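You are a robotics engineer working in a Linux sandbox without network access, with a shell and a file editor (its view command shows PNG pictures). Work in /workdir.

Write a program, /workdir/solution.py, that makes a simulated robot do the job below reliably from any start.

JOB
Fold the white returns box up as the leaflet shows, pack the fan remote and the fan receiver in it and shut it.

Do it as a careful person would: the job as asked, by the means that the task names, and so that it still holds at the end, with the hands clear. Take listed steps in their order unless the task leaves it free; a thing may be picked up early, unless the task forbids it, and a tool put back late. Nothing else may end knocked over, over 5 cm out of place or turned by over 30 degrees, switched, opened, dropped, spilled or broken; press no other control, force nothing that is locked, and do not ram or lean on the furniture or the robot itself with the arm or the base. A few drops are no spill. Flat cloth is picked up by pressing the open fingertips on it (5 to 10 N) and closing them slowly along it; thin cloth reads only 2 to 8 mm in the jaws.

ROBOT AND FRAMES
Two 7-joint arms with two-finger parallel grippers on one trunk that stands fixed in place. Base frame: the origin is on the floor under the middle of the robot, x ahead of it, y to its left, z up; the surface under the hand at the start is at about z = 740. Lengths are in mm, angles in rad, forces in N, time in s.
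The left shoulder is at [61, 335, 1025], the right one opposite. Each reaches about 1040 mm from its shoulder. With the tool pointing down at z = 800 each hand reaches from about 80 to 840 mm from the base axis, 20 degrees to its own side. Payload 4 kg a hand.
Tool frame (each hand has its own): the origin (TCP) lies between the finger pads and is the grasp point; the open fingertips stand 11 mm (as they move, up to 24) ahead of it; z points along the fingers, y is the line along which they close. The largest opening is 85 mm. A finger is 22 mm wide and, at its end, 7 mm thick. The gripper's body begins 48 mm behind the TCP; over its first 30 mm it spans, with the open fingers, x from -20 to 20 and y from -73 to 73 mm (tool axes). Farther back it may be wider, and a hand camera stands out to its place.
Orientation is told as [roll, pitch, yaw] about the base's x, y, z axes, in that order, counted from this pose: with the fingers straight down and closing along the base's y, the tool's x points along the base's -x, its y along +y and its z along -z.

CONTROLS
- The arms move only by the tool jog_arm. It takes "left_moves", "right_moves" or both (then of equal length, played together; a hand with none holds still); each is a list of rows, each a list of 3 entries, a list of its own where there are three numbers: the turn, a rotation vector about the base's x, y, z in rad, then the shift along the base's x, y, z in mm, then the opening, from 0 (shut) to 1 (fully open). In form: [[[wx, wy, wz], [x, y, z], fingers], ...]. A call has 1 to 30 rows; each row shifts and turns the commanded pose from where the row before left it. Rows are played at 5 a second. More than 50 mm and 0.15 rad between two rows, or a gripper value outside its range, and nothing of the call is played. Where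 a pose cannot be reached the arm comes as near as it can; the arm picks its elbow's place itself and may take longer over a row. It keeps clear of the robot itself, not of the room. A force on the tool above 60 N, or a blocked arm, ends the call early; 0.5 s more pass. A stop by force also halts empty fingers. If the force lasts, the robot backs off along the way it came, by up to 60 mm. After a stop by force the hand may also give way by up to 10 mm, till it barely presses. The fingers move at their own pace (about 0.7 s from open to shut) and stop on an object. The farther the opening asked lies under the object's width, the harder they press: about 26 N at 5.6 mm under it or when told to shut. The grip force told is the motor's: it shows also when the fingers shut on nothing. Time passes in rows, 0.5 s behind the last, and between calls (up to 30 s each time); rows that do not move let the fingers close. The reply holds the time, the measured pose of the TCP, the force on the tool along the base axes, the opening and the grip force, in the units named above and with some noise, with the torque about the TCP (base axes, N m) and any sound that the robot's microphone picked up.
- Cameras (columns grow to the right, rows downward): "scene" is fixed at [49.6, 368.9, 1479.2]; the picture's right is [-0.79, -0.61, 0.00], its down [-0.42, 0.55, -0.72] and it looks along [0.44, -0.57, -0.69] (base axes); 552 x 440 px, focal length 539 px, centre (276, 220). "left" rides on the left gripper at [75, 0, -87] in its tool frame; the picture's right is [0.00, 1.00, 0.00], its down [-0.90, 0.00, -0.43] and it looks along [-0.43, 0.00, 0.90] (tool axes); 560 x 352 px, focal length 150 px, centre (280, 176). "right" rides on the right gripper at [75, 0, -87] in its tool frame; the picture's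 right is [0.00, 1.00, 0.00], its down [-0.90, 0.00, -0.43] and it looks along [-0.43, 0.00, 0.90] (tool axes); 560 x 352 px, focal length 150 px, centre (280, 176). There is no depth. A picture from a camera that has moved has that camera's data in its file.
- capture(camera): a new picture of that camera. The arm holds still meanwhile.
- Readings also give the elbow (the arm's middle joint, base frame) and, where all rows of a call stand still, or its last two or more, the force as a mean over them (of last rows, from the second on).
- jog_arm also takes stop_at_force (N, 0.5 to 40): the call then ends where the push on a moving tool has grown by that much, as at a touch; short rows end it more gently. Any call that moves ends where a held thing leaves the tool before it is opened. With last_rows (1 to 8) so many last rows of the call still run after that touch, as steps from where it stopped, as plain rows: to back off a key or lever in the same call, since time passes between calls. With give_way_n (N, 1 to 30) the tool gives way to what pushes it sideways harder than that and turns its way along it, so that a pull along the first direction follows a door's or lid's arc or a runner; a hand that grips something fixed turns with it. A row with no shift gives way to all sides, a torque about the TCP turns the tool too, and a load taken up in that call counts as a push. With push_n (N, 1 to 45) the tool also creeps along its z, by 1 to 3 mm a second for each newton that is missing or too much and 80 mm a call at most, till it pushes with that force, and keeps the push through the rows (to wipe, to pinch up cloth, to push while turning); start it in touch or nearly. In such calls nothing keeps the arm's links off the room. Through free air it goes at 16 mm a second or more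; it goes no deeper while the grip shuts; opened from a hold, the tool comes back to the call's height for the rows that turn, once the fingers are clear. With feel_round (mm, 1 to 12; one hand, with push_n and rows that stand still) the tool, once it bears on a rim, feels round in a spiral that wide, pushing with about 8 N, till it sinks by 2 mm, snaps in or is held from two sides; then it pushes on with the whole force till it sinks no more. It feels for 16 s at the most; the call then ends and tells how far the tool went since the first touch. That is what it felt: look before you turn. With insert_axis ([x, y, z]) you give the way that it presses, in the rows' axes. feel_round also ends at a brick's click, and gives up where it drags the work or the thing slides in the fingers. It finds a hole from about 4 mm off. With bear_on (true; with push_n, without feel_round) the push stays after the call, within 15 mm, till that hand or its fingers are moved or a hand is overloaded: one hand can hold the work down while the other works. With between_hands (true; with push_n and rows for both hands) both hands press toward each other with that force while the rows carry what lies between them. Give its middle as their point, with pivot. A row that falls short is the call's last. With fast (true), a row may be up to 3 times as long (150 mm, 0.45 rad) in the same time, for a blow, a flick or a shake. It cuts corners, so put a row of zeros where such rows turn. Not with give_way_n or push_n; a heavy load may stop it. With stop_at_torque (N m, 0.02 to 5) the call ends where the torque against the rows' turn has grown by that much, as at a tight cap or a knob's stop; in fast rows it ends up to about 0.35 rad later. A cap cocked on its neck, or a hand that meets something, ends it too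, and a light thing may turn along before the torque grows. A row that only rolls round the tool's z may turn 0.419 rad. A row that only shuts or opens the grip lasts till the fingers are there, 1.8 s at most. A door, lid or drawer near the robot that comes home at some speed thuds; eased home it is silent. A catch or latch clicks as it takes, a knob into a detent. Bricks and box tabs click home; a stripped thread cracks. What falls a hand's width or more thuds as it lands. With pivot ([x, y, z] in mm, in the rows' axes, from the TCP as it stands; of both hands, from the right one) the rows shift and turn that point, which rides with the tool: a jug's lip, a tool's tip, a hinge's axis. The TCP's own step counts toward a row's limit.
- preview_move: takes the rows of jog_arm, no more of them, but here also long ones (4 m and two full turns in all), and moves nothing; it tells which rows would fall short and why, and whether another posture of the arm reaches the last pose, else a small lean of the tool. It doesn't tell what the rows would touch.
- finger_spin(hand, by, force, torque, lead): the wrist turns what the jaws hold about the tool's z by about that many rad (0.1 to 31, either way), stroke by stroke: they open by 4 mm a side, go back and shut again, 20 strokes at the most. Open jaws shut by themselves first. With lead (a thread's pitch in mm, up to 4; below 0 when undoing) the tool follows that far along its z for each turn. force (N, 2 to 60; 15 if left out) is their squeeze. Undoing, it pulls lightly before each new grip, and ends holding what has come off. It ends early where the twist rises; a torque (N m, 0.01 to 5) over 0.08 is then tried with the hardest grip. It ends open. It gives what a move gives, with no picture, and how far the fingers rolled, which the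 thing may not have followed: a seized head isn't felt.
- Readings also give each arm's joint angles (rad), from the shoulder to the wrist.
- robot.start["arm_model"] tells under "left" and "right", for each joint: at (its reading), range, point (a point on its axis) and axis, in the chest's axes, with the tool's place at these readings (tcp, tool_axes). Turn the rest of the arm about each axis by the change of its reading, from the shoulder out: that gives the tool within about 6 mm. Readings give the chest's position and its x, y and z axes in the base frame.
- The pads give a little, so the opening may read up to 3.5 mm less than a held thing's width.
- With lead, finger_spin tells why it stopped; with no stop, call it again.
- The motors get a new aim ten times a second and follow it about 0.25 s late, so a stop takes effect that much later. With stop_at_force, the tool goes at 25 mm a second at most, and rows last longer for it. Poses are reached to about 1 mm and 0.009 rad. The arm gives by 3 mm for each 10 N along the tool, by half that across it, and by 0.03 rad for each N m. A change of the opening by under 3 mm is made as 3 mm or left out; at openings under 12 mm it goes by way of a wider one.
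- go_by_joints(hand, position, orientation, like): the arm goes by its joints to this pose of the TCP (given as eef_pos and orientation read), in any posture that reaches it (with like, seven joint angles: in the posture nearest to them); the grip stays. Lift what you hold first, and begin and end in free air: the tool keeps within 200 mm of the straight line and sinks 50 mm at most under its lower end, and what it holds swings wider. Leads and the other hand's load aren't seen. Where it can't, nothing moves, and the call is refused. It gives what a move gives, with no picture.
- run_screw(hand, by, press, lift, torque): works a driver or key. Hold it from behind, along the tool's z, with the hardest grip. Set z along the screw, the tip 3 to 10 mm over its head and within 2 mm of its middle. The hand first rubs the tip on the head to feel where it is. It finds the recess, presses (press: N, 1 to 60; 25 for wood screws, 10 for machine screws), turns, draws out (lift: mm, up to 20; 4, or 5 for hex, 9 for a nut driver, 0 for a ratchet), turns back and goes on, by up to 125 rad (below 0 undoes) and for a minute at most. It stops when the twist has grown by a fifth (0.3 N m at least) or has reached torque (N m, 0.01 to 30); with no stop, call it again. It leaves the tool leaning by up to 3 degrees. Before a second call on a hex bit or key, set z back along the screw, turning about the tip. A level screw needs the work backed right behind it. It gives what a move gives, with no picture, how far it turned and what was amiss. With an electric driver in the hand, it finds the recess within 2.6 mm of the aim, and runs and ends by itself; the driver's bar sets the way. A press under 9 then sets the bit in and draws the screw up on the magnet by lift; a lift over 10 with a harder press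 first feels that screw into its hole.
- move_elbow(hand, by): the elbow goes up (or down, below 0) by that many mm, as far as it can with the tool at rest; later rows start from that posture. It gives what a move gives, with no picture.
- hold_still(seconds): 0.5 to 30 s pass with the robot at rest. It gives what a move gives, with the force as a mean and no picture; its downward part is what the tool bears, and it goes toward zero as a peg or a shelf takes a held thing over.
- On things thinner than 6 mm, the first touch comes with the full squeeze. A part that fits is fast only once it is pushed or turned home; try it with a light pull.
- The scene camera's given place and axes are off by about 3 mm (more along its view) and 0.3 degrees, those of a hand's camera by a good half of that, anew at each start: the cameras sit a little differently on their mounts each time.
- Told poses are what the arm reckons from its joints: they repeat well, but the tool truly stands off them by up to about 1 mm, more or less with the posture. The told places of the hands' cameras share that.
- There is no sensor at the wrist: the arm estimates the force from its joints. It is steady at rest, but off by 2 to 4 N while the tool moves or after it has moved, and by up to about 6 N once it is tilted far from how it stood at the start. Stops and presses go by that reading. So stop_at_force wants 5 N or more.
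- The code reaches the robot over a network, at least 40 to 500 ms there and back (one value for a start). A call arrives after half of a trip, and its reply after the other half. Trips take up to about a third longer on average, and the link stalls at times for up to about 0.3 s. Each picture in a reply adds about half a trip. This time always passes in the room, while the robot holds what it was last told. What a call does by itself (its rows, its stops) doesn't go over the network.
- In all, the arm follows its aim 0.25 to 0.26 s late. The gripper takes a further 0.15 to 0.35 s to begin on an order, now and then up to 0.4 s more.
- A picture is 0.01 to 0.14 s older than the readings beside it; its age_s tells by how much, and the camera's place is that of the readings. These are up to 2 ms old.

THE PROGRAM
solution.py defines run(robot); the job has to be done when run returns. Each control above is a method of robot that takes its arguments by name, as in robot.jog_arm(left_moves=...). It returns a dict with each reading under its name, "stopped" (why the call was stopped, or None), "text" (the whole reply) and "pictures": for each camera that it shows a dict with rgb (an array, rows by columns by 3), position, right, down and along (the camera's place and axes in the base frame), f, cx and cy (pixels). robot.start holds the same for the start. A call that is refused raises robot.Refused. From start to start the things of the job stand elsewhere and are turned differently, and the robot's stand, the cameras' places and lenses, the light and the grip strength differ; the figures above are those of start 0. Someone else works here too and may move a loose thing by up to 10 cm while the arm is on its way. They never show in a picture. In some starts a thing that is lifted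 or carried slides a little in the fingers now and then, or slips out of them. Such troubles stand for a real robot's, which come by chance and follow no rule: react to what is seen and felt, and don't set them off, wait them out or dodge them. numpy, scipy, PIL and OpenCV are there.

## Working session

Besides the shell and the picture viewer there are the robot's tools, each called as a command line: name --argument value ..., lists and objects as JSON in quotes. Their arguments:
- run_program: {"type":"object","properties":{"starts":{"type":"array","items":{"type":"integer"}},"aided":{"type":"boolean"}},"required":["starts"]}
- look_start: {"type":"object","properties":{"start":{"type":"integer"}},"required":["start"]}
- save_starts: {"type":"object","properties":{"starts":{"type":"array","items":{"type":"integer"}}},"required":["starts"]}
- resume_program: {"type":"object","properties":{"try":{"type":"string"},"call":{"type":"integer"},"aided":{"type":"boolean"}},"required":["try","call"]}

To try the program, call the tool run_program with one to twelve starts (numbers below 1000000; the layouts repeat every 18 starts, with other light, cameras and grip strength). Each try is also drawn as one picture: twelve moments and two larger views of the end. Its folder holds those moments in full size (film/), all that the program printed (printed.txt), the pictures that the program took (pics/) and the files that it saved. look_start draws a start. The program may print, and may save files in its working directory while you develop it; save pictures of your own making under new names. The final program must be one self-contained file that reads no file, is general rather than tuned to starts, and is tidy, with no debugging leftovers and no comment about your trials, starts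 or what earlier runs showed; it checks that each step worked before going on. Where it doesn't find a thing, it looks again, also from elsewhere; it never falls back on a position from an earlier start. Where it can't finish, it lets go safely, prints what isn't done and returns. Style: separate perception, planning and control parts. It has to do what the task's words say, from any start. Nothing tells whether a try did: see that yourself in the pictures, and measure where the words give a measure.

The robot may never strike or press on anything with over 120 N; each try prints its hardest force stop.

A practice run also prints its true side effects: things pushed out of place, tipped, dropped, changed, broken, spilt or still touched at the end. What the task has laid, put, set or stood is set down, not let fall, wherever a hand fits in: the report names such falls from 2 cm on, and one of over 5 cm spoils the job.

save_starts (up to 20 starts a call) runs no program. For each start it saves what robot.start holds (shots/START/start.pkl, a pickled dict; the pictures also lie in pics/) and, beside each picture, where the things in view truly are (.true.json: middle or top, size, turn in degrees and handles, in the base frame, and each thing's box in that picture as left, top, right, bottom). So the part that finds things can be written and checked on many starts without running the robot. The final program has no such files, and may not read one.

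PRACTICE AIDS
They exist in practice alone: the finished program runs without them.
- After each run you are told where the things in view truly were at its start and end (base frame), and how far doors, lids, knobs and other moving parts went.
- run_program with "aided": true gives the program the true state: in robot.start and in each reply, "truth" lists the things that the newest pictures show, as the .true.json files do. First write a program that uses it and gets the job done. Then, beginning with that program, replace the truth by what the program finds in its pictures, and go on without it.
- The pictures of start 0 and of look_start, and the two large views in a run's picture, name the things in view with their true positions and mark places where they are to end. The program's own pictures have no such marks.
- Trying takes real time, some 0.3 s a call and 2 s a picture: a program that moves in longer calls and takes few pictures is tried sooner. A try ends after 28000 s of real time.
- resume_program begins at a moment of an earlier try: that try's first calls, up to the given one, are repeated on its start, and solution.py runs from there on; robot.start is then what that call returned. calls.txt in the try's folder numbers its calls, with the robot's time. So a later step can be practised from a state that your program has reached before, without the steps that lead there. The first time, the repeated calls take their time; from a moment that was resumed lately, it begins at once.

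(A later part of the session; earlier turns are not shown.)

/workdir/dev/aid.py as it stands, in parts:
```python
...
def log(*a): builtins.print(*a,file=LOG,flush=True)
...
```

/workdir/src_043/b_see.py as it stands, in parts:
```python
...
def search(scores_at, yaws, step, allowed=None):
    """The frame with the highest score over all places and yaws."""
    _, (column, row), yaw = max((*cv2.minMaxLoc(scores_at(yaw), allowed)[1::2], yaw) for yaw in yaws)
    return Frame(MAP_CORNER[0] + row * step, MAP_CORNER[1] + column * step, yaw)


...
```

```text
truly, parts that move: white returns box left back ear turns from 90 (shut) to 0 (open) degrees: 0 at the start, -9.4 to 172 on the way, 89.5 at the end; white returns box left side turns from 90 (shut) to 0 (open) degrees: -0 at the start, -0 to 139.2 on the way, 89.3 at the end; white returns box left lid wing turns from 90 (shut) to 0 (open) degrees: 0 at the start, 0 to 165.7 on the way, 91.7 at the end; white returns box back wall turns from 90 (shut) to 0 (open) degrees: -0 at the start, -0 to 90.5 on the way, 87.6 at the end; white returns box lid turns from 90 (shut) to 0 (open) degrees: 0 at the start, 0 to 92.3 on the way, 92.3 at the end; white returns box left front ear turns from 90 (shut) to 0 (open) degrees: -0 at the start, -9.4 to 172 on the way, 89.6 at the end; white returns box front wall turns from 90 (shut) to 0 (open) degrees: -0 at the start, -0 to 90.6 on the way, 89.5 at the end; white returns box right back ear turns from 90 (shut) to 0 (open) degrees: 0 at the start, -10.5 to 172 on the way, 89.5 at the end
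retry lay_ready  0 # 37
retry front_wall  0 # 116
The box is folded, packed and shut.
real 2393 angles B=0 FRONT=90 WT=84 IW=95 BW=88 LID=92 FLAP=87 FS=89 FW=92 FBE=90 FFE=90 NS=89 NW=91 NBE=90 NFE=90

start 30: the program ran to its end; ended at 484 s after 222 calls; force stops 0; side effects: none; picture: runs/043_start30/film.png
truly, at the start (base frame, mm): white returns box middle [418.0, -147.0, 741.0], turned -167.0 degrees; fan remote middle [609.0, 110.0, 748.0], turned 41.0 degrees; white returns box inside top [418.0, -149.0, 743.0], turned -167.0 degrees; fan receiver middle [407.0, 244.0, 749.0], turned -124.0 degrees; white returns box back wall middle [441.0, -248.0, 741.0], turned to -0.0 degrees (shut 90.0, open 0.0); white returns box left back ear middle [551.0, -222.0, 741.0], turned to 0.0 degrees (shut 90.0, open 0.0); white returns box lid middle [463.0, -344.0, 741.0], turned to 0.0 degrees (shut 90.0, open 0.0); white returns box left lid wing middle [563.0, -324.0, 741.0], turned to 0.0 degrees (shut 90.0, open 0.0); white returns box left side middle [528.0, -122.0, 741.0], turned to -0.0 degrees (shut 90.0, open 0.0); white returns box right back ear middle [331.0, -273.0, 741.0], turned to 0.0 degrees (shut 90.0, open 0.0); box leaflet middle [736.0, -259.0, 873.0], turned -106.0 degrees; white returns box right lid wing middle [364.0, -370.0, 741.0], turned to 0.0 degrees (shut 90.0, open 0.0); white returns box lid flap middle [484.0, -435.0, 741.0], turned to 0.0 degrees (shut 90.0, open 0.0); white returns box right side middle [307.0, -173.0, 741.0], turned to -0.0 degrees (shut 90.0, open 0.0); white returns box front wall middle [394.0, -47.0, 741.0], turned to -0.0 degrees (shut 90.0, open 0.0); white returns box left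 front ear middle [505.0, -22.0, 741.0], turned to -0.0 degrees (shut 90.0, open 0.0)
truly, at the end (base frame, mm): white returns box wall top middle [432.0, 83.0, 795.0], turned to 84.2 degrees (shut 90.0, open 0.0); white returns box front wall middle [432.0, 86.0, 768.0], turned to 89.5 degrees (shut 90.0, open 0.0); white returns box lid flap middle [433.0, 75.0, 772.0], turned to 87.2 degrees (shut 90.0, open 0.0); white returns box inner wall middle [432.0, 79.0, 769.0], turned to 95.0 degrees (shut 90.0, open 0.0); white returns box back wall middle [442.0, -68.0, 768.0], turned to 87.6 degrees (shut 90.0, open 0.0); white returns box lid middle [437.0, 3.0, 794.0], turned to 92.6 degrees (shut 90.0, open 0.0); white returns box right lid wing middle [355.0, 0.0, 774.0], turned to 90.2 degrees (shut 90.0, open 0.0); white returns box right side middle [350.0, 4.0, 768.0], turned to 89.3 degrees (shut 90.0, open 0.0); white returns box left lid wing middle [519.0, 11.0, 774.0], turned to 89.5 degrees (shut 90.0, open 0.0); white returns box left side middle [524.0, 15.0, 768.0], turned to 89.3 degrees (shut 90.0, open 0.0); box leaflet middle [736.0, -259.0, 873.0], turned -106.0 degrees
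truly, parts that move: white returns box back wall turns from 90 (shut) to 0 (open) degrees: -0 at the start, -0 to 90.5 on the way, 87.6 at the end; white returns box left back ear turns from 90 (shut) to 0 (open) degrees: 0 at the start, -9.8 to 172 on the way, 89.6 at the end; white returns box lid turns from 90 (shut) to 0 (open) degrees: 0 at the start, -0.1 to 92.6 on the way, 92.6 at the end; white returns box left lid wing turns from 90 (shut) to 0 (open) degrees: 0 at the start, 0 to 164.3 on the way, 89.5 at the end; white returns box left side turns from 90 (shut) to 0 (open) degrees: -0 at the start, -0 to 139.4 on the way, 89.3 at the end; white returns box right back ear turns from 90 (shut) to 0 (open) degrees: 0 at the start, -11.8 to 172 on the way, 89.6 at the end; white returns box right lid wing turns from 90 (shut) to 0 (open) degrees: 0 at the start, 0 to 166.8 on the way, 90.2 at the end; white returns box lid flap turns from 90 (shut) to 0 (open) degrees: 0 at the start, 0 to 104.9 on the way, 87.2 at the end
The box is folded, packed and shut.
real 1990 angles B=0 FRONT=90 WT=84 IW=95 BW=88 LID=93 FLAP=87 FS=89 FW=90 FBE=90 FFE=90 NS=89 NW=90 NBE=90 NFE=90

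start 31: the program ran to its end; ended at 494 s after 234 calls; force stops 0; side effects: none; picture: runs/043_start31/film.png
truly, at the start (base frame, mm): white returns box middle [430.0, -179.0, 741.0], turned -171.0 degrees; fan remote middle [478.0, 55.0, 748.0], turned -88.0 degrees; white returns box inside top [431.0, -181.0, 743.0], turned -171.0 degrees; fan receiver middle [676.0, 151.0, 749.0], turned -62.0 degrees; white returns box left lid wing middle [564.0, -365.0, 741.0], turned to 0.0 degrees (shut 90.0, open 0.0); white returns box lid middle [462.0, -378.0, 741.0], turned to 0.0 degrees (shut 90.0, open 0.0); white returns box back wall middle [447.0, -281.0, 741.0], turned to -0.0 degrees (shut 90.0, open 0.0); white returns box left back ear middle [558.0, -262.0, 741.0], turned to 0.0 degrees (shut 90.0, open 0.0); white returns box lid flap middle [477.0, -470.0, 741.0], turned to 0.0 degrees (shut 90.0, open 0.0); white returns box right lid wing middle [362.0, -397.0, 741.0], turned to 0.0 degrees (shut 90.0, open 0.0); white returns box right back ear middle [335.0, -298.0, 741.0], turned to 0.0 degrees (shut 90.0, open 0.0); white returns box left side middle [542.0, -161.0, 741.0], turned to -0.0 degrees (shut 90.0, open 0.0); white returns box inner wall middle [405.0, -19.0, 741.0], turned to -0.0 degrees (shut 90.0, open 0.0); white returns box left front ear middle [526.0, -60.0, 741.0], turned to -0.0 degrees (shut 90.0, open 0.0); white returns box right side middle [319.0, -197.0, 741.0], turned to -0.0 degrees (shut 90.0, open 0.0); white returns box wall top middle [409.0, -48.0, 741.0], turned to -0.0 degrees (shut 90.0, open 0.0)
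truly, at the end (base frame, mm): white returns box middle [456.0, -45.0, 741.0], turned -178.0 degrees; fan remote middle [457.0, 116.0, 748.0], turned -78.0 degrees; white returns box inside top [456.0, -46.0, 743.0], turned -178.0 degrees; fan receiver middle [434.0, -82.0, 752.0], turned -88.0 degrees; white returns box wall top middle [454.0, 29.0, 795.0], turned to 85.1 degrees (shut 90.0, open 0.0); white returns box front wall middle [453.0, 32.0, 768.0], turned to 89.5 degrees (shut 90.0, open 0.0); white returns box inner wall middle [454.0, 25.0, 769.0], turned to 94.1 degrees (shut 90.0, open 0.0); white returns box left front ear middle [511.0, 31.0, 768.0], turned to 89.6 degrees (shut 90.0, open 0.0); white returns box lid flap middle [465.0, -329.0, 773.0], turned to 51.3 degrees (shut 90.0, open 0.0); white returns box right side middle [369.0, -47.0, 768.0], turned to 89.1 degrees (shut 90.0, open 0.0); white returns box left side middle [543.0, -42.0, 768.0], turned to 89.1 degrees (shut 90.0, open 0.0); white returns box right lid wing middle [381.0, -250.0, 770.0], turned to 90.1 degrees (shut 90.0, open 0.0); white returns box left lid wing middle [545.0, -245.0, 770.0], turned to 88.9 degrees (shut 90.0, open 0.0); white returns box lid middle [463.0, -245.0, 750.0], turned to 0.7 degrees (shut 90.0, open 0.0); white returns box right back ear middle [401.0, -120.0, 768.0], turned to 88.6 degrees (shut 90.0, open 0.0); white returns box left back ear middle [516.0, -117.0, 768.0], turned to 88.5 degrees (shut 90.0, open 0.0)
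truly, parts that move: white returns box left lid wing turns from 90 (shut) to 0 (open) degrees: 0 at the start, 0 to 163.3 on the way, 88.9 at the end; white returns box lid turns from 90 (shut) to 0 (open) degrees: 0 at the start, 0 to 13.9 on the way, 0.7 at the end; white returns box back wall turns from 90 (shut) to 0 (open) degrees: -0 at the start, -0 to 86.2 on the way, 3.3 at the end; white returns box left back ear turns from 90 (shut) to 0 (open) degrees: 0 at the start, -10.6 to 172 on the way, 88.5 at the end; white returns box lid flap turns from 90 (shut) to 0 (open) degrees: 0 at the start, 0 to 104.4 on the way, 51.3 at the end; white returns box right lid wing turns from 90 (shut) to 0 (open) degrees: 0 at the start, 0 to 165.2 on the way, 90.1 at the end; white returns box right back ear turns from 90 (shut) to 0 (open) degrees: 0 at the start, -10.8 to 172 on the way, 88.6 at the end; white returns box left side turns from 90 (shut) to 0 (open) degrees: -0 at the start, -0 to 139.7 on the way, 89.1 at the end
  failed: the fan remote does not stay where it was seen
retry clear_work_place  0 # 20
  failed: stopped in row 15 (left hand): the held thing left the tool; the commanded pose 
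retry pack fan remote 0 # 211
retry pack fan remote 1 # 227
retry pack fan remote 2 # 232
Could not pack the fan remote: there is no room for it in the box.
Not done: pack the fan remote; shut the lid.
real 1948 angles B=0 FRONT=90 WT=85 IW=94 BW=3 LID=1 FLAP=51 FS=89 FW=89 FBE=88 FFE=90 NS=89 NW=90 NBE=89 NFE=90

start 33: the program ran to its end; ended at 594 s after 231 calls; force stops 0; side effects: none; picture: runs/043_start33/film.png
truly, at the start (base frame, mm): white returns box middle [444.0, -216.0, 741.0], turned 169.0 degrees; fan remote middle [494.0, 137.0, 748.0], turned -179.0 degrees; white returns box inside top [443.0, -218.0, 743.0], turned 169.0 degrees; fan receiver middle [610.0, 168.0, 749.0], turned 23.0 degrees; white returns box back wall middle [424.0, -318.0, 741.0], turned to -0.0 degrees (shut 90.0, open 0.0); white returns box inner wall middle [474.0, -57.0, 741.0], turned to -0.0 degrees (shut 90.0, open 0.0); white returns box left back ear middle [535.0, -338.0, 741.0], turned to 0.0 degrees (shut 90.0, open 0.0); white returns box lid middle [406.0, -414.0, 741.0], turned to 0.0 degrees (shut 90.0, open 0.0); white returns box right back ear middle [313.0, -296.0, 741.0], turned to 0.0 degrees (shut 90.0, open 0.0); white returns box left lid wing middle [506.0, -436.0, 741.0], turned to 0.0 degrees (shut 90.0, open 0.0); white returns box left side middle [555.0, -237.0, 741.0], turned to -0.0 degrees (shut 90.0, open 0.0); white returns box wall top middle [469.0, -85.0, 741.0], turned to -0.0 degrees (shut 90.0, open 0.0); white returns box right lid wing middle [305.0, -398.0, 741.0], turned to 0.0 degrees (shut 90.0, open 0.0); white returns box right side middle [333.0, -195.0, 741.0], turned to -0.0 degrees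 (shut 90.0, open 0.0); white returns box front wall middle [463.0, -115.0, 741.0], turned to -0.0 degrees (shut 90.0, open 0.0); white returns box lid flap middle [388.0, -506.0, 741.0], turned to 0.0 degrees (shut 90.0, open 0.0)
truly, at the end (base frame, mm): white returns box wall top middle [421.0, 89.0, 795.0], turned to 83.8 degrees (shut 90.0, open 0.0); white returns box front wall middle [421.0, 92.0, 768.0], turned to 89.5 degrees (shut 90.0, open 0.0); white returns box lid flap middle [421.0, 81.0, 772.0], turned to 87.5 degrees (shut 90.0, open 0.0); white returns box inner wall middle [421.0, 85.0, 769.0], turned to 95.4 degrees (shut 90.0, open 0.0); white returns box back wall middle [427.0, -62.0, 768.0], turned to 87.8 degrees (shut 90.0, open 0.0); white returns box left front ear middle [478.0, 91.0, 768.0], turned to 89.6 degrees (shut 90.0, open 0.0); white returns box lid middle [424.0, 8.0, 794.0], turned to 92.3 degrees (shut 90.0, open 0.0); white returns box right lid wing middle [343.0, 8.0, 774.0], turned to 91.5 degrees (shut 90.0, open 0.0); white returns box right side middle [337.0, 12.0, 768.0], turned to 89.3 degrees (shut 90.0, open 0.0); white returns box left lid wing middle [505.0, 15.0, 774.0], turned to 91.8 degrees (shut 90.0, open 0.0); white returns box left side middle [511.0, 19.0, 768.0], turned to 89.3 degrees (shut 90.0, open 0.0); box leaflet middle [744.0, -220.0, 873.0], turned -78.0 degrees
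truly, parts that move: white returns box back wall turns from 90 (shut) to 0 (open) degrees: -0 at the start, -0 to 90.5 on the way, 87.8 at the end; white returns box inner wall turns from 90 (shut) to 0 (open) degrees: -0 at the start, -0 to 122.5 on the way, 95.4 at the end; white returns box left back ear turns from 90 (shut) to 0 (open) degrees: 0 at the start, -11.8 to 172 on the way, 89.6 at the end; white returns box lid turns from 90 (shut) to 0 (open) degrees: 0 at the start, -0.1 to 92.3 on the way, 92.3 at the end; white returns box right back ear turns from 90 (shut) to 0 (open) degrees: 0 at the start, -12.1 to 172 on the way, 89.5 at the end; white returns box left lid wing turns from 90 (shut) to 0 (open) degrees: 0 at the start, 0 to 165.2 on the way, 91.8 at the end; white returns box left side turns from 90 (shut) to 0 (open) degrees: -0 at the start, -0 to 140.3 on the way, 89.3 at the end; white returns box wall top turns from 90 (shut) to 0 (open) degrees: -0 at the start, -0.1 to 85.2 on the way, 83.8 at the end
retry lay_ready  0 # 37
The box is folded, packed and shut.
real 2370 angles B=0 FRONT=90 WT=84 IW=95 BW=88 LID=92 FLAP=88 FS=89 FW=92 FBE=90 FFE=90 NS=89 NW=92 NBE=90 NFE=90

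start 20: the program ran to its end; ended at 523 s after 235 calls; force stops 0; side effects: none; picture: runs/043_start20/film.png
truly, at the start (base frame, mm): white returns box middle [410.0, -247.0, 741.0], turned 179.0 degrees; fan remote middle [614.0, 37.0, 748.0], turned 13.0 degrees; white returns box inside top [410.0, -249.0, 743.0], turned 179.0 degrees; fan receiver middle [355.0, 59.0, 749.0], turned 24.0 degrees; white returns box left lid wing middle [510.0, -453.0, 741.0], turned to 0.0 degrees (shut 90.0, open 0.0); box leaflet middle [730.0, -401.0, 873.0], turned -96.0 degrees; white returns box left back ear middle [522.0, -351.0, 741.0], turned to 0.0 degrees (shut 90.0, open 0.0); white returns box lid middle [408.0, -449.0, 741.0], turned to 0.0 degrees (shut 90.0, open 0.0); white returns box back wall middle [409.0, -351.0, 741.0], turned to -0.0 degrees (shut 90.0, open 0.0); white returns box lid flap middle [407.0, -542.0, 741.0], turned to 0.0 degrees (shut 90.0, open 0.0); white returns box left side middle [523.0, -248.0, 741.0], turned to -0.0 degrees (shut 90.0, open 0.0); white returns box right lid wing middle [305.0, -451.0, 741.0], turned to 0.0 degrees (shut 90.0, open 0.0); white returns box inner wall middle [411.0, -85.0, 741.0], turned to -0.0 degrees (shut 90.0, open 0.0); white returns box left front ear middle [524.0, -146.0, 741.0], turned to -0.0 degrees (shut 90.0, open 0.0); white returns box wall top middle [411.0, -114.0, 741.0], turned to -0.0 degrees (shut 90.0, open 0.0); white returns box right back ear middle [296.0, -349.0, 741.0], turned to 0.0 degrees (shut 90.0, open 0.0)
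truly, at the end (base frame, mm): white returns box wall top middle [457.0, 72.0, 795.0], turned to 83.9 degrees (shut 90.0, open 0.0); white returns box front wall middle [457.0, 75.0, 768.0], turned to 89.5 degrees (shut 90.0, open 0.0); white returns box lid flap middle [457.0, 63.0, 773.0], turned to 87.6 degrees (shut 90.0, open 0.0); white returns box inner wall middle [457.0, 68.0, 769.0], turned to 95.3 degrees (shut 90.0, open 0.0); white returns box back wall middle [467.0, -79.0, 768.0], turned to 87.6 degrees (shut 90.0, open 0.0); white returns box left front ear middle [514.0, 75.0, 768.0], turned to 89.6 degrees (shut 90.0, open 0.0); white returns box lid middle [462.0, -9.0, 795.0], turned to 92.1 degrees (shut 90.0, open 0.0); white returns box right lid wing middle [380.0, -11.0, 775.0], turned to 90.5 degrees (shut 90.0, open 0.0); white returns box right side middle [375.0, -7.0, 768.0], turned to 89.3 degrees (shut 90.0, open 0.0); white returns box left lid wing middle [544.0, 0.0, 775.0], turned to 90.2 degrees (shut 90.0, open 0.0); white returns box left side middle [548.0, 4.0, 768.0], turned to 89.3 degrees (shut 90.0, open 0.0); box leaflet middle [730.0, -401.0, 873.0], turned -96.0 degrees
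truly, parts that move: white returns box left lid wing turns from 90 (shut) to 0 (open) degrees: 0 at the start, 0 to 165.3 on the way, 90.2 at the end; white returns box left back ear turns from 90 (shut) to 0 (open) degrees: 0 at the start, -9 to 172 on the way, 89.5 at the end; white returns box lid turns from 90 (shut) to 0 (open) degrees: 0 at the start, 0 to 92.1 on the way, 92.1 at the end; white returns box back wall turns from 90 (shut) to 0 (open) degrees: -0 at the start, -0 to 90.5 on the way, 87.6 at the end; white returns box lid flap turns from 90 (shut) to 0 (open) degrees: 0 at the start, 0 to 105.5 on the way, 87.6 at the end; white returns box left side turns from 90 (shut) to 0 (open) degrees: -0 at the start, -0 to 139 on the way, 89.3 at the end; white returns box right lid wing turns from 90 (shut) to 0 (open) degrees: 0 at the start, 0 to 166.2 on the way, 90.5 at the end; white returns box inner wall turns from 90 (shut) to 0 (open) degrees: -0 at the start, -0 to 121.3 on the way, 95.3 at the end
  failed: the fan remote does not stay where it was seen
retry pack fan remote 0 # 200
The box is folded, packed and shut.
real 2162 angles B=0 FRONT=90 WT=84 IW=95 BW=88 LID=92 FLAP=88 FS=89 FW=90 FBE=90 FFE=90 NS=89 NW=90 NBE=90 NFE=90

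start 22: the program ran to its end; ended at 488 s after 231 calls; force stops 0; side effects: none; picture: runs/043_start22/film.png
truly, at the start (base frame, mm): white returns box middle [409.0, -276.0, 741.0], turned -158.0 degrees; fan remote middle [477.0, -4.0, 748.0], turned -112.0 degrees; white returns box inside top [409.0, -277.0, 743.0], turned -158.0 degrees; fan receiver middle [595.0, 105.0, 749.0], turned -131.0 degrees; white returns box left back ear middle [552.0, -329.0, 741.0], turned to 0.0 degrees (shut 90.0, open 0.0); box leaflet middle [722.0, -387.0, 873.0], turned -73.0 degrees; white returns box back wall middle [447.0, -372.0, 741.0], turned to -0.0 degrees (shut 90.0, open 0.0); white returns box left side middle [514.0, -234.0, 741.0], turned to -0.0 degrees (shut 90.0, open 0.0); white returns box left lid wing middle [579.0, -428.0, 741.0], turned to 0.0 degrees (shut 90.0, open 0.0); white returns box lid middle [483.0, -463.0, 741.0], turned to 0.0 degrees (shut 90.0, open 0.0); white returns box left front ear middle [476.0, -139.0, 741.0], turned to -0.0 degrees (shut 90.0, open 0.0); white returns box right back ear middle [341.0, -413.0, 741.0], turned to 0.0 degrees (shut 90.0, open 0.0); white returns box lid flap middle [517.0, -550.0, 741.0], turned to 0.0 degrees (shut 90.0, open 0.0); white returns box front wall middle [371.0, -180.0, 741.0], turned to -0.0 degrees (shut 90.0, open 0.0); white returns box right lid wing middle [389.0, -503.0, 741.0], turned to 0.0 degrees (shut 90.0, open 0.0); white returns box right side middle [304.0, -317.0, 741.0], turned to -0.0 degrees (shut 90.0, open 0.0)
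truly, at the end (base frame, mm): white returns box wall top middle [403.0, 85.0, 795.0], turned to 83.5 degrees (shut 90.0, open 0.0); white returns box front wall middle [403.0, 88.0, 768.0], turned to 89.5 degrees (shut 90.0, open 0.0); white returns box lid flap middle [403.0, 76.0, 772.0], turned to 87.3 degrees (shut 90.0, open 0.0); white returns box inner wall middle [403.0, 81.0, 769.0], turned to 95.7 degrees (shut 90.0, open 0.0); white returns box back wall middle [409.0, -66.0, 768.0], turned to 87.6 degrees (shut 90.0, open 0.0); white returns box lid middle [406.0, 4.0, 794.0], turned to 92.4 degrees (shut 90.0, open 0.0); white returns box right lid wing middle [324.0, 4.0, 774.0], turned to 89.6 degrees (shut 90.0, open 0.0); white returns box right side middle [319.0, 8.0, 768.0], turned to 89.3 degrees (shut 90.0, open 0.0); white returns box left lid wing middle [488.0, 11.0, 774.0], turned to 89.8 degrees (shut 90.0, open 0.0); white returns box left side middle [492.0, 15.0, 768.0], turned to 89.3 degrees (shut 90.0, open 0.0); box leaflet middle [722.0, -387.0, 873.0], turned -73.0 degrees
truly, parts that move: white returns box left back ear turns from 90 (shut) to 0 (open) degrees: 0 at the start, -12.1 to 172 on the way, 89.6 at the end; white returns box back wall turns from 90 (shut) to 0 (open) degrees: -0 at the start, -0 to 90.5 on the way, 87.6 at the end; white returns box left side turns from 90 (shut) to 0 (open) degrees: -0 at the start, -0 to 140.5 on the way, 89.3 at the end; white returns box left lid wing turns from 90 (shut) to 0 (open) degrees: 0 at the start, 0 to 166 on the way, 89.8 at the end; white returns box lid turns from 90 (shut) to 0 (open) degrees: 0 at the start, 0 to 92.4 on the way, 92.4 at the end; white returns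 box left front ear turns from 90 (shut) to 0 (open) degrees: -0 at the start, -12.2 to 172 on the way, 89.6 at the end; white returns box right back ear turns from 90 (shut) to 0 (open) degrees: 0 at the start, -11.8 to 172 on the way, 89.6 at the end; white returns box lid flap turns from 90 (shut) to 0 (open) degrees: 0 at the start, 0 to 104.6 on the way, 87.3 at the end
retry lay_ready  0 # 37
The box is folded, packed and shut.
real 1986 angles B=0 FRONT=90 WT=84 IW=96 BW=88 LID=92 FLAP=87 FS=89 FW=90 FBE=90 FFE=90 NS=89 NW=90 NBE=90 NFE=90

start 27: the program ran to its end; ended at 537 s after 247 calls; force stops 0; side effects: none; picture: runs/043_start27/film.png
truly, at the start (base frame, mm): white returns box middle [370.0, -334.0, 741.0], turned 166.0 degrees; fan remote middle [480.0, -44.0, 748.0], turned -92.0 degrees; white returns box inside top [370.0, -336.0, 743.0], turned 166.0 degrees; fan receiver middle [433.0, 189.0, 749.0], turned 129.0 degrees; white returns box left lid wing middle [421.0, -557.0, 741.0], turned to 0.0 degrees (shut 90.0, open 0.0); white returns box left back ear middle [455.0, -461.0, 741.0], turned to 0.0 degrees (shut 90.0, open 0.0); white returns box inner wall middle [409.0, -176.0, 741.0], turned to -0.0 degrees (shut 90.0, open 0.0); white returns box lid middle [322.0, -530.0, 741.0], turned to 0.0 degrees (shut 90.0, open 0.0); white returns box lid flap middle [300.0, -620.0, 741.0], turned to 0.0 degrees (shut 90.0, open 0.0); white returns box wall top middle [402.0, -205.0, 741.0], turned to -0.0 degrees (shut 90.0, open 0.0); white returns box back wall middle [346.0, -435.0, 741.0], turned to -0.0 degrees (shut 90.0, open 0.0); white returns box right front ear middle [285.0, -208.0, 741.0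], turned to -0.0 degrees (shut 90.0, open 0.0); white returns box front wall middle [395.0, -234.0, 741.0], turned to -0.0 degrees (shut 90.0, open 0.0); white returns box left side middle [480.0, -361.0, 741.0], turned to -0.0 degrees (shut 90.0, open 0.0); white returns box right lid wing middle [222.0, -508.0, 741.0], turned to 0.0 degrees (shut 90.0, open 0.0); white returns box left front ear middle [505.0, -262.0, 741.0], turned to -0.0 degrees (shut 90.0, open 0.0)
truly, at the end (base frame, mm): white returns box wall top middle [449.0, 85.0, 795.0], turned to 84.3 degrees (shut 90.0, open 0.0); white returns box lid flap middle [449.0, 76.0, 774.0], turned to 87.7 degrees (shut 90.0, open 0.0); white returns box front wall middle [449.0, 88.0, 768.0], turned to 89.5 degrees (shut 90.0, open 0.0); white returns box inner wall middle [449.0, 81.0, 769.0], turned to 94.9 degrees (shut 90.0, open 0.0); white returns box back wall middle [453.0, -66.0, 768.0], turned to 87.6 degrees (shut 90.0, open 0.0); white returns box left front ear middle [506.0, 86.0, 768.0], turned to 89.6 degrees (shut 90.0, open 0.0); white returns box lid middle [451.0, 4.0, 795.0], turned to 92.0 degrees (shut 90.0, open 0.0); white returns box right lid wing middle [369.0, 5.0, 775.0], turned to 89.8 degrees (shut 90.0, open 0.0); white returns box right side middle [364.0, 9.0, 768.0], turned to 89.2 degrees (shut 90.0, open 0.0); white returns box left lid wing middle [534.0, 10.0, 775.0], turned to 88.1 degrees (shut 90.0, open 0.0); white returns box left side middle [538.0, 14.0, 768.0], turned to 89.2 degrees (shut 90.0, open 0.0); box leaflet middle [739.0, -332.0, 873.0], turned -87.0 degrees
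truly, parts that move: white returns box left lid wing turns from 90 (shut) to 0 (open) degrees: 0 at the start, 0 to 162 on the way, 88.1 at the end; white returns box left back ear turns from 90 (shut) to 0 (open) degrees: 0 at the start, -9.1 to 172 on the way, 89.5 at the end; white returns box inner wall turns from 90 (shut) to 0 (open) degrees: -0 at the start, -0 to 120.4 on the way, 94.9 at the end; white returns box lid turns from 90 (shut) to 0 (open) degrees: 0 at the start, 0 to 92 on the way, 92 at the end; white returns box lid flap turns from 90 (shut) to 0 (open) degrees: 0 at the start, 0 to 105 on the way, 87.7 at the end; white returns box wall top turns from 90 (shut) to 0 (open) degrees: -0 at the start, -0.1 to 85.1 on the way, 84.3 at the end; white returns box back wall turns from 90 (shut) to 0 (open) degrees: -0 at the start, -0 to 90.5 on the way, 87.6 at the end; white returns box right front ear turns from 90 (shut) to 0 (open) degrees: -0 at the start, -12.7 to 172 on the way, 89.6 at the end
retry lay_ready  0 # 37
  failed: stopped in row 7 (left hand): the held thing left the tool; the commanded pose i
retry pack fan receiver 0 # 195
The box is folded, packed and shut.
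real 2072 angles B=0 FRONT=90 WT=84 IW=95 BW=88 LID=92 FLAP=88 FS=89 FW=88 FBE=90 FFE=90 NS=89 NW=90 NBE=90 NFE=90

start 34: the program ran to its end; ended at 493 s after 226 calls; force stops 0; side effects: none; picture: runs/043_start34/film.png
truly, at the start (base frame, mm): white returns box middle [421.0, -76.0, 741.0], turned 164.0 degrees; fan remote middle [515.0, 131.0, 748.0], turned -104.0 degrees; white returns box inside top [421.0, -77.0, 743.0], turned 164.0 degrees; fan receiver middle [423.0, 253.0, 749.0], turned 15.0 degrees; white returns box left side middle [530.0, -108.0, 741.0], turned to -0.0 degrees (shut 90.0, open 0.0); white returns box left back ear middle [501.0, -206.0, 741.0], turned to 0.0 degrees (shut 90.0, open 0.0); white returns box left front ear middle [559.0, -9.0, 741.0], turned to -0.0 degrees (shut 90.0, open 0.0); white returns box back wall middle [392.0, -175.0, 741.0], turned to -0.0 degrees (shut 90.0, open 0.0); white returns box front wall middle [450.0, 23.0, 741.0], turned to -0.0 degrees (shut 90.0, open 0.0); white returns box wall top middle [459.0, 52.0, 741.0], turned to -0.0 degrees (shut 90.0, open 0.0); white returns box left lid wing middle [462.0, -301.0, 741.0], turned to 0.0 degrees (shut 90.0, open 0.0); white returns box inner wall middle [467.0, 80.0, 741.0], turned to -0.0 degrees (shut 90.0, open 0.0); white returns box lid middle [365.0, -269.0, 741.0], turned to -0.0 degrees (shut 90.0, open 0.0); white returns box right side middle [313.0, -44.0, 741.0], turned to -0.0 degrees (shut 90.0, open 0.0); white returns box right back ear middle [284.0, -142.0, 741.0], turned to 0.0 degrees (shut 90.0, open 0.0); white returns box right front ear middle [342.0, 54.0, 741.0], turned to -0.0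 degrees (shut 90.0, open 0.0)
truly, at the end (base frame, mm): white returns box wall top middle [477.0, 90.0, 795.0], turned to 84.6 degrees (shut 90.0, open 0.0); white returns box front wall middle [477.0, 93.0, 768.0], turned to 89.5 degrees (shut 90.0, open 0.0); white returns box lid flap middle [478.0, 81.0, 772.0], turned to 87.2 degrees (shut 90.0, open 0.0); white returns box inner wall middle [477.0, 86.0, 769.0], turned to 94.6 degrees (shut 90.0, open 0.0); white returns box back wall middle [482.0, -62.0, 768.0], turned to 87.6 degrees (shut 90.0, open 0.0); white returns box lid middle [480.0, 9.0, 794.0], turned to 92.5 degrees (shut 90.0, open 0.0); white returns box right lid wing middle [398.0, 9.0, 774.0], turned to 89.6 degrees (shut 90.0, open 0.0); white returns box right side middle [393.0, 13.0, 768.0], turned to 89.3 degrees (shut 90.0, open 0.0); white returns box left lid wing middle [562.0, 15.0, 774.0], turned to 89.7 degrees (shut 90.0, open 0.0); white returns box left side middle [566.0, 19.0, 768.0], turned to 89.3 degrees (shut 90.0, open 0.0); box leaflet middle [849.0, -189.0, 873.0], turned -85.0 degrees
truly, parts that move: white returns box left side turns from 90 (shut) to 0 (open) degrees: -0 at the start, -0 to 139.7 on the way, 89.3 at the end; white returns box left back ear turns from 90 (shut) to 0 (open) degrees: 0 at the start, -10.5 to 172 on the way, 89.4 at the end; white returns box left front ear turns from 90 (shut) to 0 (open) degrees: -0 at the start, -10.5 to 172 on the way, 89.6 at the end; white returns box back wall turns from 90 (shut) to 0 (open) degrees: -0 at the start, -0 to 90.5 on the way, 87.6 at the end; white returns box front wall turns from 90 (shut) to 0 (open) degrees: -0 at the start, -0 to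 90.7 on the way, 89.5 at the end; white returns box wall top turns from 90 (shut) to 0 (open) degrees: -0 at the start, -0.1 to 85.8 on the way, 84.6 at the end; white returns box left lid wing turns from 90 (shut) to 0 (open) degrees: 0 at the start, 0 to 166 on the way, 89.7 at the end; white returns box inner wall turns from 90 (shut) to 0 (open) degrees: -0 at the start, -0 to 120.7 on the way, 94.6 at the end
  failed: the fan receiver does not stay where it was seen
retry clear_work_place  0 # 7
retry lay_ready  0 # 31
The box is folded, packed and shut.
real 1933 angles B=0 FRONT=90 WT=85 IW=95 BW=88 LID=92 FLAP=87 FS=89 FW=90 FBE=89 FFE=90 NS=89 NW=90 NBE=89 NFE=90
```

```bash
cd /workdir; cp -r src src_043; sed -n '/STEP pack fan receiver try0/,$p' runs/043_start31/log.txt | grep -v " go $" | cut -c1-150; echo; sed -n '/STEP front_wall  try0/,/STEP inner_wall/p' runs/043_start28/log.txt | cut -c1-150
```

```text
STEP pack fan receiver try0 #183 t395
   #184 t398 go l:e(4 -2 16) F(-3 3 24) 
   #185 t401 lift BW=24 LID=2
   [34] box 452.8 3.5 182.1 m0.84 BW=25 | err 0.4 0.6 0.0  (0.9s)
   [35] item fan receiver (685 280 180) | err 0.1 0.2 -0.0
   [36] item fan receiver (685 280 180) | err -0.2 0.2 -0.1
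   #192 t413 pick_up 
   #193 t415 lower 
   #194 t417 set_opening 
   #195 t422 carry 
   #196 t425 lower 
   #197 t427 set_opening 
   #198 t429 lift 
   [37] box 453.0 3.4 182.0 m0.84  | err 0.5 0.5 0.0  (0.5s)
   [38] item fan receiver (430 -37 182) | err 0.2 0.5 0.4
  -> True
STEP pack fan remote try0 #202 t433
   [39] item fan remote (546 280 0) | err -0.2 0.5 0.2
   [40] item fan remote (546 280 0) | err -0.1 0.2 0.1
   #207 t443 pick_up 
   #208 t445 lower 
   #209 t447 set_opening 
   STOP stopped in row 15 (left hand): the held thing left the tool; the commanded pose is now the
   FAIL stopped in row 15 (left hand): the held thing left the tool; the commanded pose is now the measured one
   #210 t450 carry 
  failed: stopped in row 15 (left hand): the held thing left the tool; the commanded pose is now the measured one
  -> None
   #212 t454 set_opening 
   #213 t455 lift 
   #214 t457 lift 
STEP pack fan remote try1 #214 t457
   [41] box 453.0 3.3 182.0 m0.84 BW=25 | err 0.6 0.5 0.0  (0.7s)
   [42] item fan remote (456 115 12) | err -0.8 -0.6 -0.4
   [43] item fan remote (456 116 12) | err -0.6 0.4 0.1
   #222 t470 go BW=9
   #223 t473 slide_card l:e(4 3 9) F(-0 8 14) r:e(3 7 9) F(-0 8 20) LID=0
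   #224 t475 lift 
   #225 t477 go BW=3
   [44] box 456.2 -44.7 181.3 m0.44  | err 0.2 -0.1 -0.5 BW+22 (0.6s)
   [44] box 456.1 -44.5 181.4 m0.44  | err 0.1 0.0 -0.5 BW+22 (1.5s)
  -> False
STEP pack fan remote try2 #227 t479
   [45] box 456.3 -43.7 181.7 m0.61 BW=7 | err 0.3 0.9 -0.1 BW+4 (1.4s)
   [46] item fan remote (456 116 12) | err -0.6 0.4 0.2
Traceback (most recent call last):
  File "solution.py", line 1664, in wrapped
    try: r=step(attempt,*a); return r
           ~~~~^^^^^^^^^^^^
  File "solution.py", line 1558, in pack
    raise GaveUp("there is no room for it in the box")
<run_path>.GaveUp: there is no room for it in the box

  -> None
   #233 t493 lift 
   #234 t494 lift 

STEP front_wall  try0 #106 t260
   #107 t264 go r:e(3 2 16) F(-5 -1 29) 
   #108 t269 pry_up r:e(3 -2 16) F(-6 -8 32) 
   #109 t270 pry_up r:e(3 2 16) F(-4 -0 29) 
   #110 t272 reach_under r:e(3 2 16) F(-4 -0 29) 
   #111 t275 raise_front_wall r:e(3 2 16) F(-4 -0 29) 
   #112 t278 raise_front_wall r:e(3 2 16) F(-4 -0 29) 
   #113 t281 raise_front_wall r:e(3 2 16) F(-4 -0 30) 
   #114 t284 raise_front_wall r:e(3 2 16) F(-4 -1 30) 
   #115 t286 go r:e(3 2 16) F(-5 -0 30) 
   [24] box 484.6 11.7 181.1 m0.77 FRONT=1 IW=-5 | err 0.5 1.0 0.5 IW-5 (2.4s)
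  -> False
STEP front_wall  try1 #116 t286
   #117 t292 go r:e(3 2 16) F(-4 0 29) 
   #118 t297 pry_up l:e(-0 9 2) F(-2 14 7) r:e(3 -2 16) F(-5 -8 31) WT=15 IW=28
   #119 t298 pry_up r:e(3 2 16) F(-4 -0 29) WT=0 IW=10
   #120 t300 reach_under r:e(3 2 16) F(-4 -0 29) 
   #121 t304 raise_front_wall l:e(-0 3 1) F(-2 5 4) r:e(4 2 16) F(-4 -1 30) WT=14 IW=51
   #122 t306 raise_front_wall r:e(4 2 16) F(-4 -1 29) FRONT=58 WT=13 IW=52
   #123 t309 raise_front_wall l:e(0 -0 3) F(-0 1 5) r:e(4 2 16) F(-4 -1 30) FRONT=91 IW=107 FFE=92 NFE=92
   #124 t312 raise_front_wall r:e(4 2 16) F(-4 -1 30) FRONT=46 WT=2 IW=54 FFE=90 NFE=91
   #125 t315 go r:e(4 2 16) F(-4 -1 30) 
   [25] box 485.2 12.2 180.9 m0.70 FRONT=50 IW=50 | err 0.7 1.9 0.1 FRONT+4 IW-4 (2.6s)
  -> True
STEP inner_wall  try0 #126 t315
```

```bash
cd /workdir; grep -B4 -A6 "failed:" runs/043_start20/log.txt | grep item; echo; grep -B4 -A9 "failed:" runs/043_start34/log.txt | grep item; echo; grep -B5 -A18 "failed: stopped" runs/043_start27/log.txt | grep "item\|STOP" | cut -c1-100; echo; for s in 18 19 28 30 31 33 20 22 27 34; do echo -n "$s: "; grep -A14 "STEP inner_wall" runs/043_start$s/log.txt >/dev/null; grep "box .*WT=" runs/043_start$s/log.txt | awk '{printf "%s %s %s | ", $6,$7,$8}'; grep "box .*LID=" runs/043_start$s/log.txt | awk '{printf "%s %s %s %s | ", $6,$7,$8,$9}'; grep -c "open_under" runs/043_start$s/log.txt | tr '\n' ' '; grep -h "pry_up" runs/043_start$s/log.txt | awk 'NR%2==1' | grep -o "[A-Z][A-Z]*=[0-9]*" | grep "^FS\|^NS\|^IW\|^FLAP\|^FW\|^NW" | tr '\n' ' '; echo; done; python3 - <<'EOF'
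import re,glob,numpy as np
E=[]
for f in glob.glob('/workdir/runs/043_*/log.txt'):
    for l in open(f):
        m=re.search(r'box .* m(\S+).*err (\S+) (\S+) (\S+)',l)
        if m: E.append(list(map(float,m.groups())))
E=np.array(E); print(len(E),'match pct',np.percentile(E[:,0],[0,1,5,50]),'sd',E[:,1:].std(0),'mean',E[:,1:].mean(0),'max',np.abs(E[:,1:]).max(0))
EOF
```

```text
   [37] item fan remote (614 280 180) | err 1.2 -0.3 -0.1
   [38] item fan remote (544 259 179) | err 2.7 -0.4 0.1

   [2] item fan receiver (423 254 285) | err -0.3 1.2 0.2
   [3] item fan receiver (448 310 286) | err 1.4 1.3 -0.2
   [4] item fan remote (514 131 346) | err -0.8 0.3 -0.2
   [5] item fan remote (515 131 346) | err -0.4 0.2 -0.5

   STOP stopped in row 7 (left hand): the held thing left the tool; the commanded pose is now the 
   [38] item fan receiver (429 222 178) | err 0.3 -2.2 0.1
   [39] item fan receiver (429 222 178) | err -0.4 -1.7 0.1
   [40] item fan receiver (427 223 178) | err -1.7 -1.0 0.0

18: m0.65 FRONT=91 WT=64 | m0.57 BW=91 LID=85 FLAP=88 | 1 FS=44 NS=35 IW=29 FLAP=42 FW=43 NW=34 
19: m0.53 FRONT=91 WT=62 | m0.55 FRONT=91 WT=66 | m0.60 BW=90 LID=90 FLAP=88 | 1 FS=42 NS=36 IW=28 FLAP=38 FW=42 NW=31 
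28: m0.66 FRONT=93 WT=60 | m0.58 BW=90 LID=86 FLAP=153 | 1 FS=43 NS=34 IW=28 FLAP=41 FW=43 NW=32 
30: m0.65 FRONT=90 WT=72 | m0.52 BW=90 LID=97 FLAP=88 | m0.52 BW=90 LID=97 FLAP=88 | 1 FS=43 NS=35 IW=27 FLAP=40 FW=43 NW=32 
31: m0.63 FRONT=92 WT=60 | 1 FS=43 NS=37 IW=29 FLAP=40 FW=44 NW=32 
33: m0.61 FRONT=92 WT=88 | m0.55 BW=91 LID=93 FLAP=88 | 1 FS=43 NS=36 IW=28 FLAP=39 FW=44 NW=33 
20: m0.63 FRONT=90 WT=72 | m0.65 BW=91 LID=96 FLAP=88 | 1 FS=43 NS=37 IW=27 FLAP=40 FW=43 NW=32 
22: m0.61 FRONT=91 WT=73 | m0.54 BW=89 LID=90 FLAP=88 | m0.52 BW=90 LID=85 FLAP=88 | 1 FS=44 NS=38 IW=27 FLAP=40 FW=43 NW=32 
27: m0.69 FRONT=90 WT=62 | m0.65 BW=89 LID=90 FLAP=88 | 1 FS=44 NS=38 IW=28 FLAP=40 FW=43 NW=33 
34: m0.64 FRONT=92 WT=72 | m0.54 BW=92 LID=99 FLAP=88 | m0.54 BW=92 LID=101 FLAP=70 | 1 FS=43 NS=35 IW=26 FLAP=37 FW=41 NW=32 
314 match pct [0.11 0.52 0.58 0.77] sd [1.87810052 1.2533422  0.42503421] mean [ 0.18216561 -0.63280255  0.06592357] max [28.7  3.9  6.8]
```

```bash
cd /workdir; grep -B3 -A3 "box .* m0\.[0-3]" runs/043_start*/log.txt | cut -c1-160 | sed 's/runs.043_//; s/.log.txt//' | head -30; for s in 18 19 28 30 31 33 20 22 27 34; do grep -A12 "STEP lay_ready  try0" runs/043_start$s/log.txt | grep "box" | awk '{printf "%s %s %s -> ", $3,$4,$5}'; grep "work F" runs/043_start$s/log.txt | cut -c1-40; done
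```

```text
start18-   #34 t82 lift 
start18-   #35 t84 go 
start18-   #36 t86 go 
start18:   [9] box 480.5 1.1 177.3 m0.11  | err -28.7 3.9 6.8  (0.7s)
start18-   [9] box 510.0 -2.8 170.6 m0.83  | err 0.7 -0.0 0.1  (1.0s)
start18-  -> False
start18-STEP lay_ready  try1 #37 t86
525.4 -220.2 139.6 -> 480.5 1.1 177.3 -> 510.0 -2.8 170.6 ->    work Frame(x=470.0, y=10, yaw=180) le
532.1 -246.8 145.8 -> 500.4 3.1 174.5 -> 499.7 2.9 174.6 ->    work Frame(x=470.0, y=10, yaw=180) le
480.0 -197.3 141.8 -> 496.1 4.5 170.3 -> 496.1 4.4 170.4 ->    work Frame(x=470.0, y=10, yaw=180) le
418.4 -148.6 193.3 -> 431.9 8.3 181.2 -> 431.6 8.5 181.2 ->    work Frame(x=435.0, y=10, yaw=180) le
429.5 -180.0 189.1 -> 446.3 4.1 180.4 -> 446.5 4.4 180.4 ->    work Frame(x=445.0, y=10, yaw=180) le
443.6 -217.7 169.3 -> 426.4 -0.2 178.7 -> 426.4 0.1 178.7 ->    work Frame(x=420.0, y=10, yaw=180) le
410.2 -248.1 179.4 -> 456.2 -1.9 180.8 -> 456.2 -2.0 180.8 ->    work Frame(x=455.0, y=10, yaw=180) le
408.4 -276.5 201.8 -> 392.7 -9.2 180.6 -> 392.4 -9.0 180.7 ->    work Frame(x=400.0, y=10, yaw=180) le
370.1 -334.6 166.4 -> 452.3 -2.2 180.4 -> 452.2 -2.3 180.4 ->    work Frame(x=445.0, y=10, yaw=180) le
420.8 -77.8 163.7 -> 487.9 4.2 175.2 -> 487.9 3.9 175.2 ->    work Frame(x=470.0, y=10, yaw=180) le
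```

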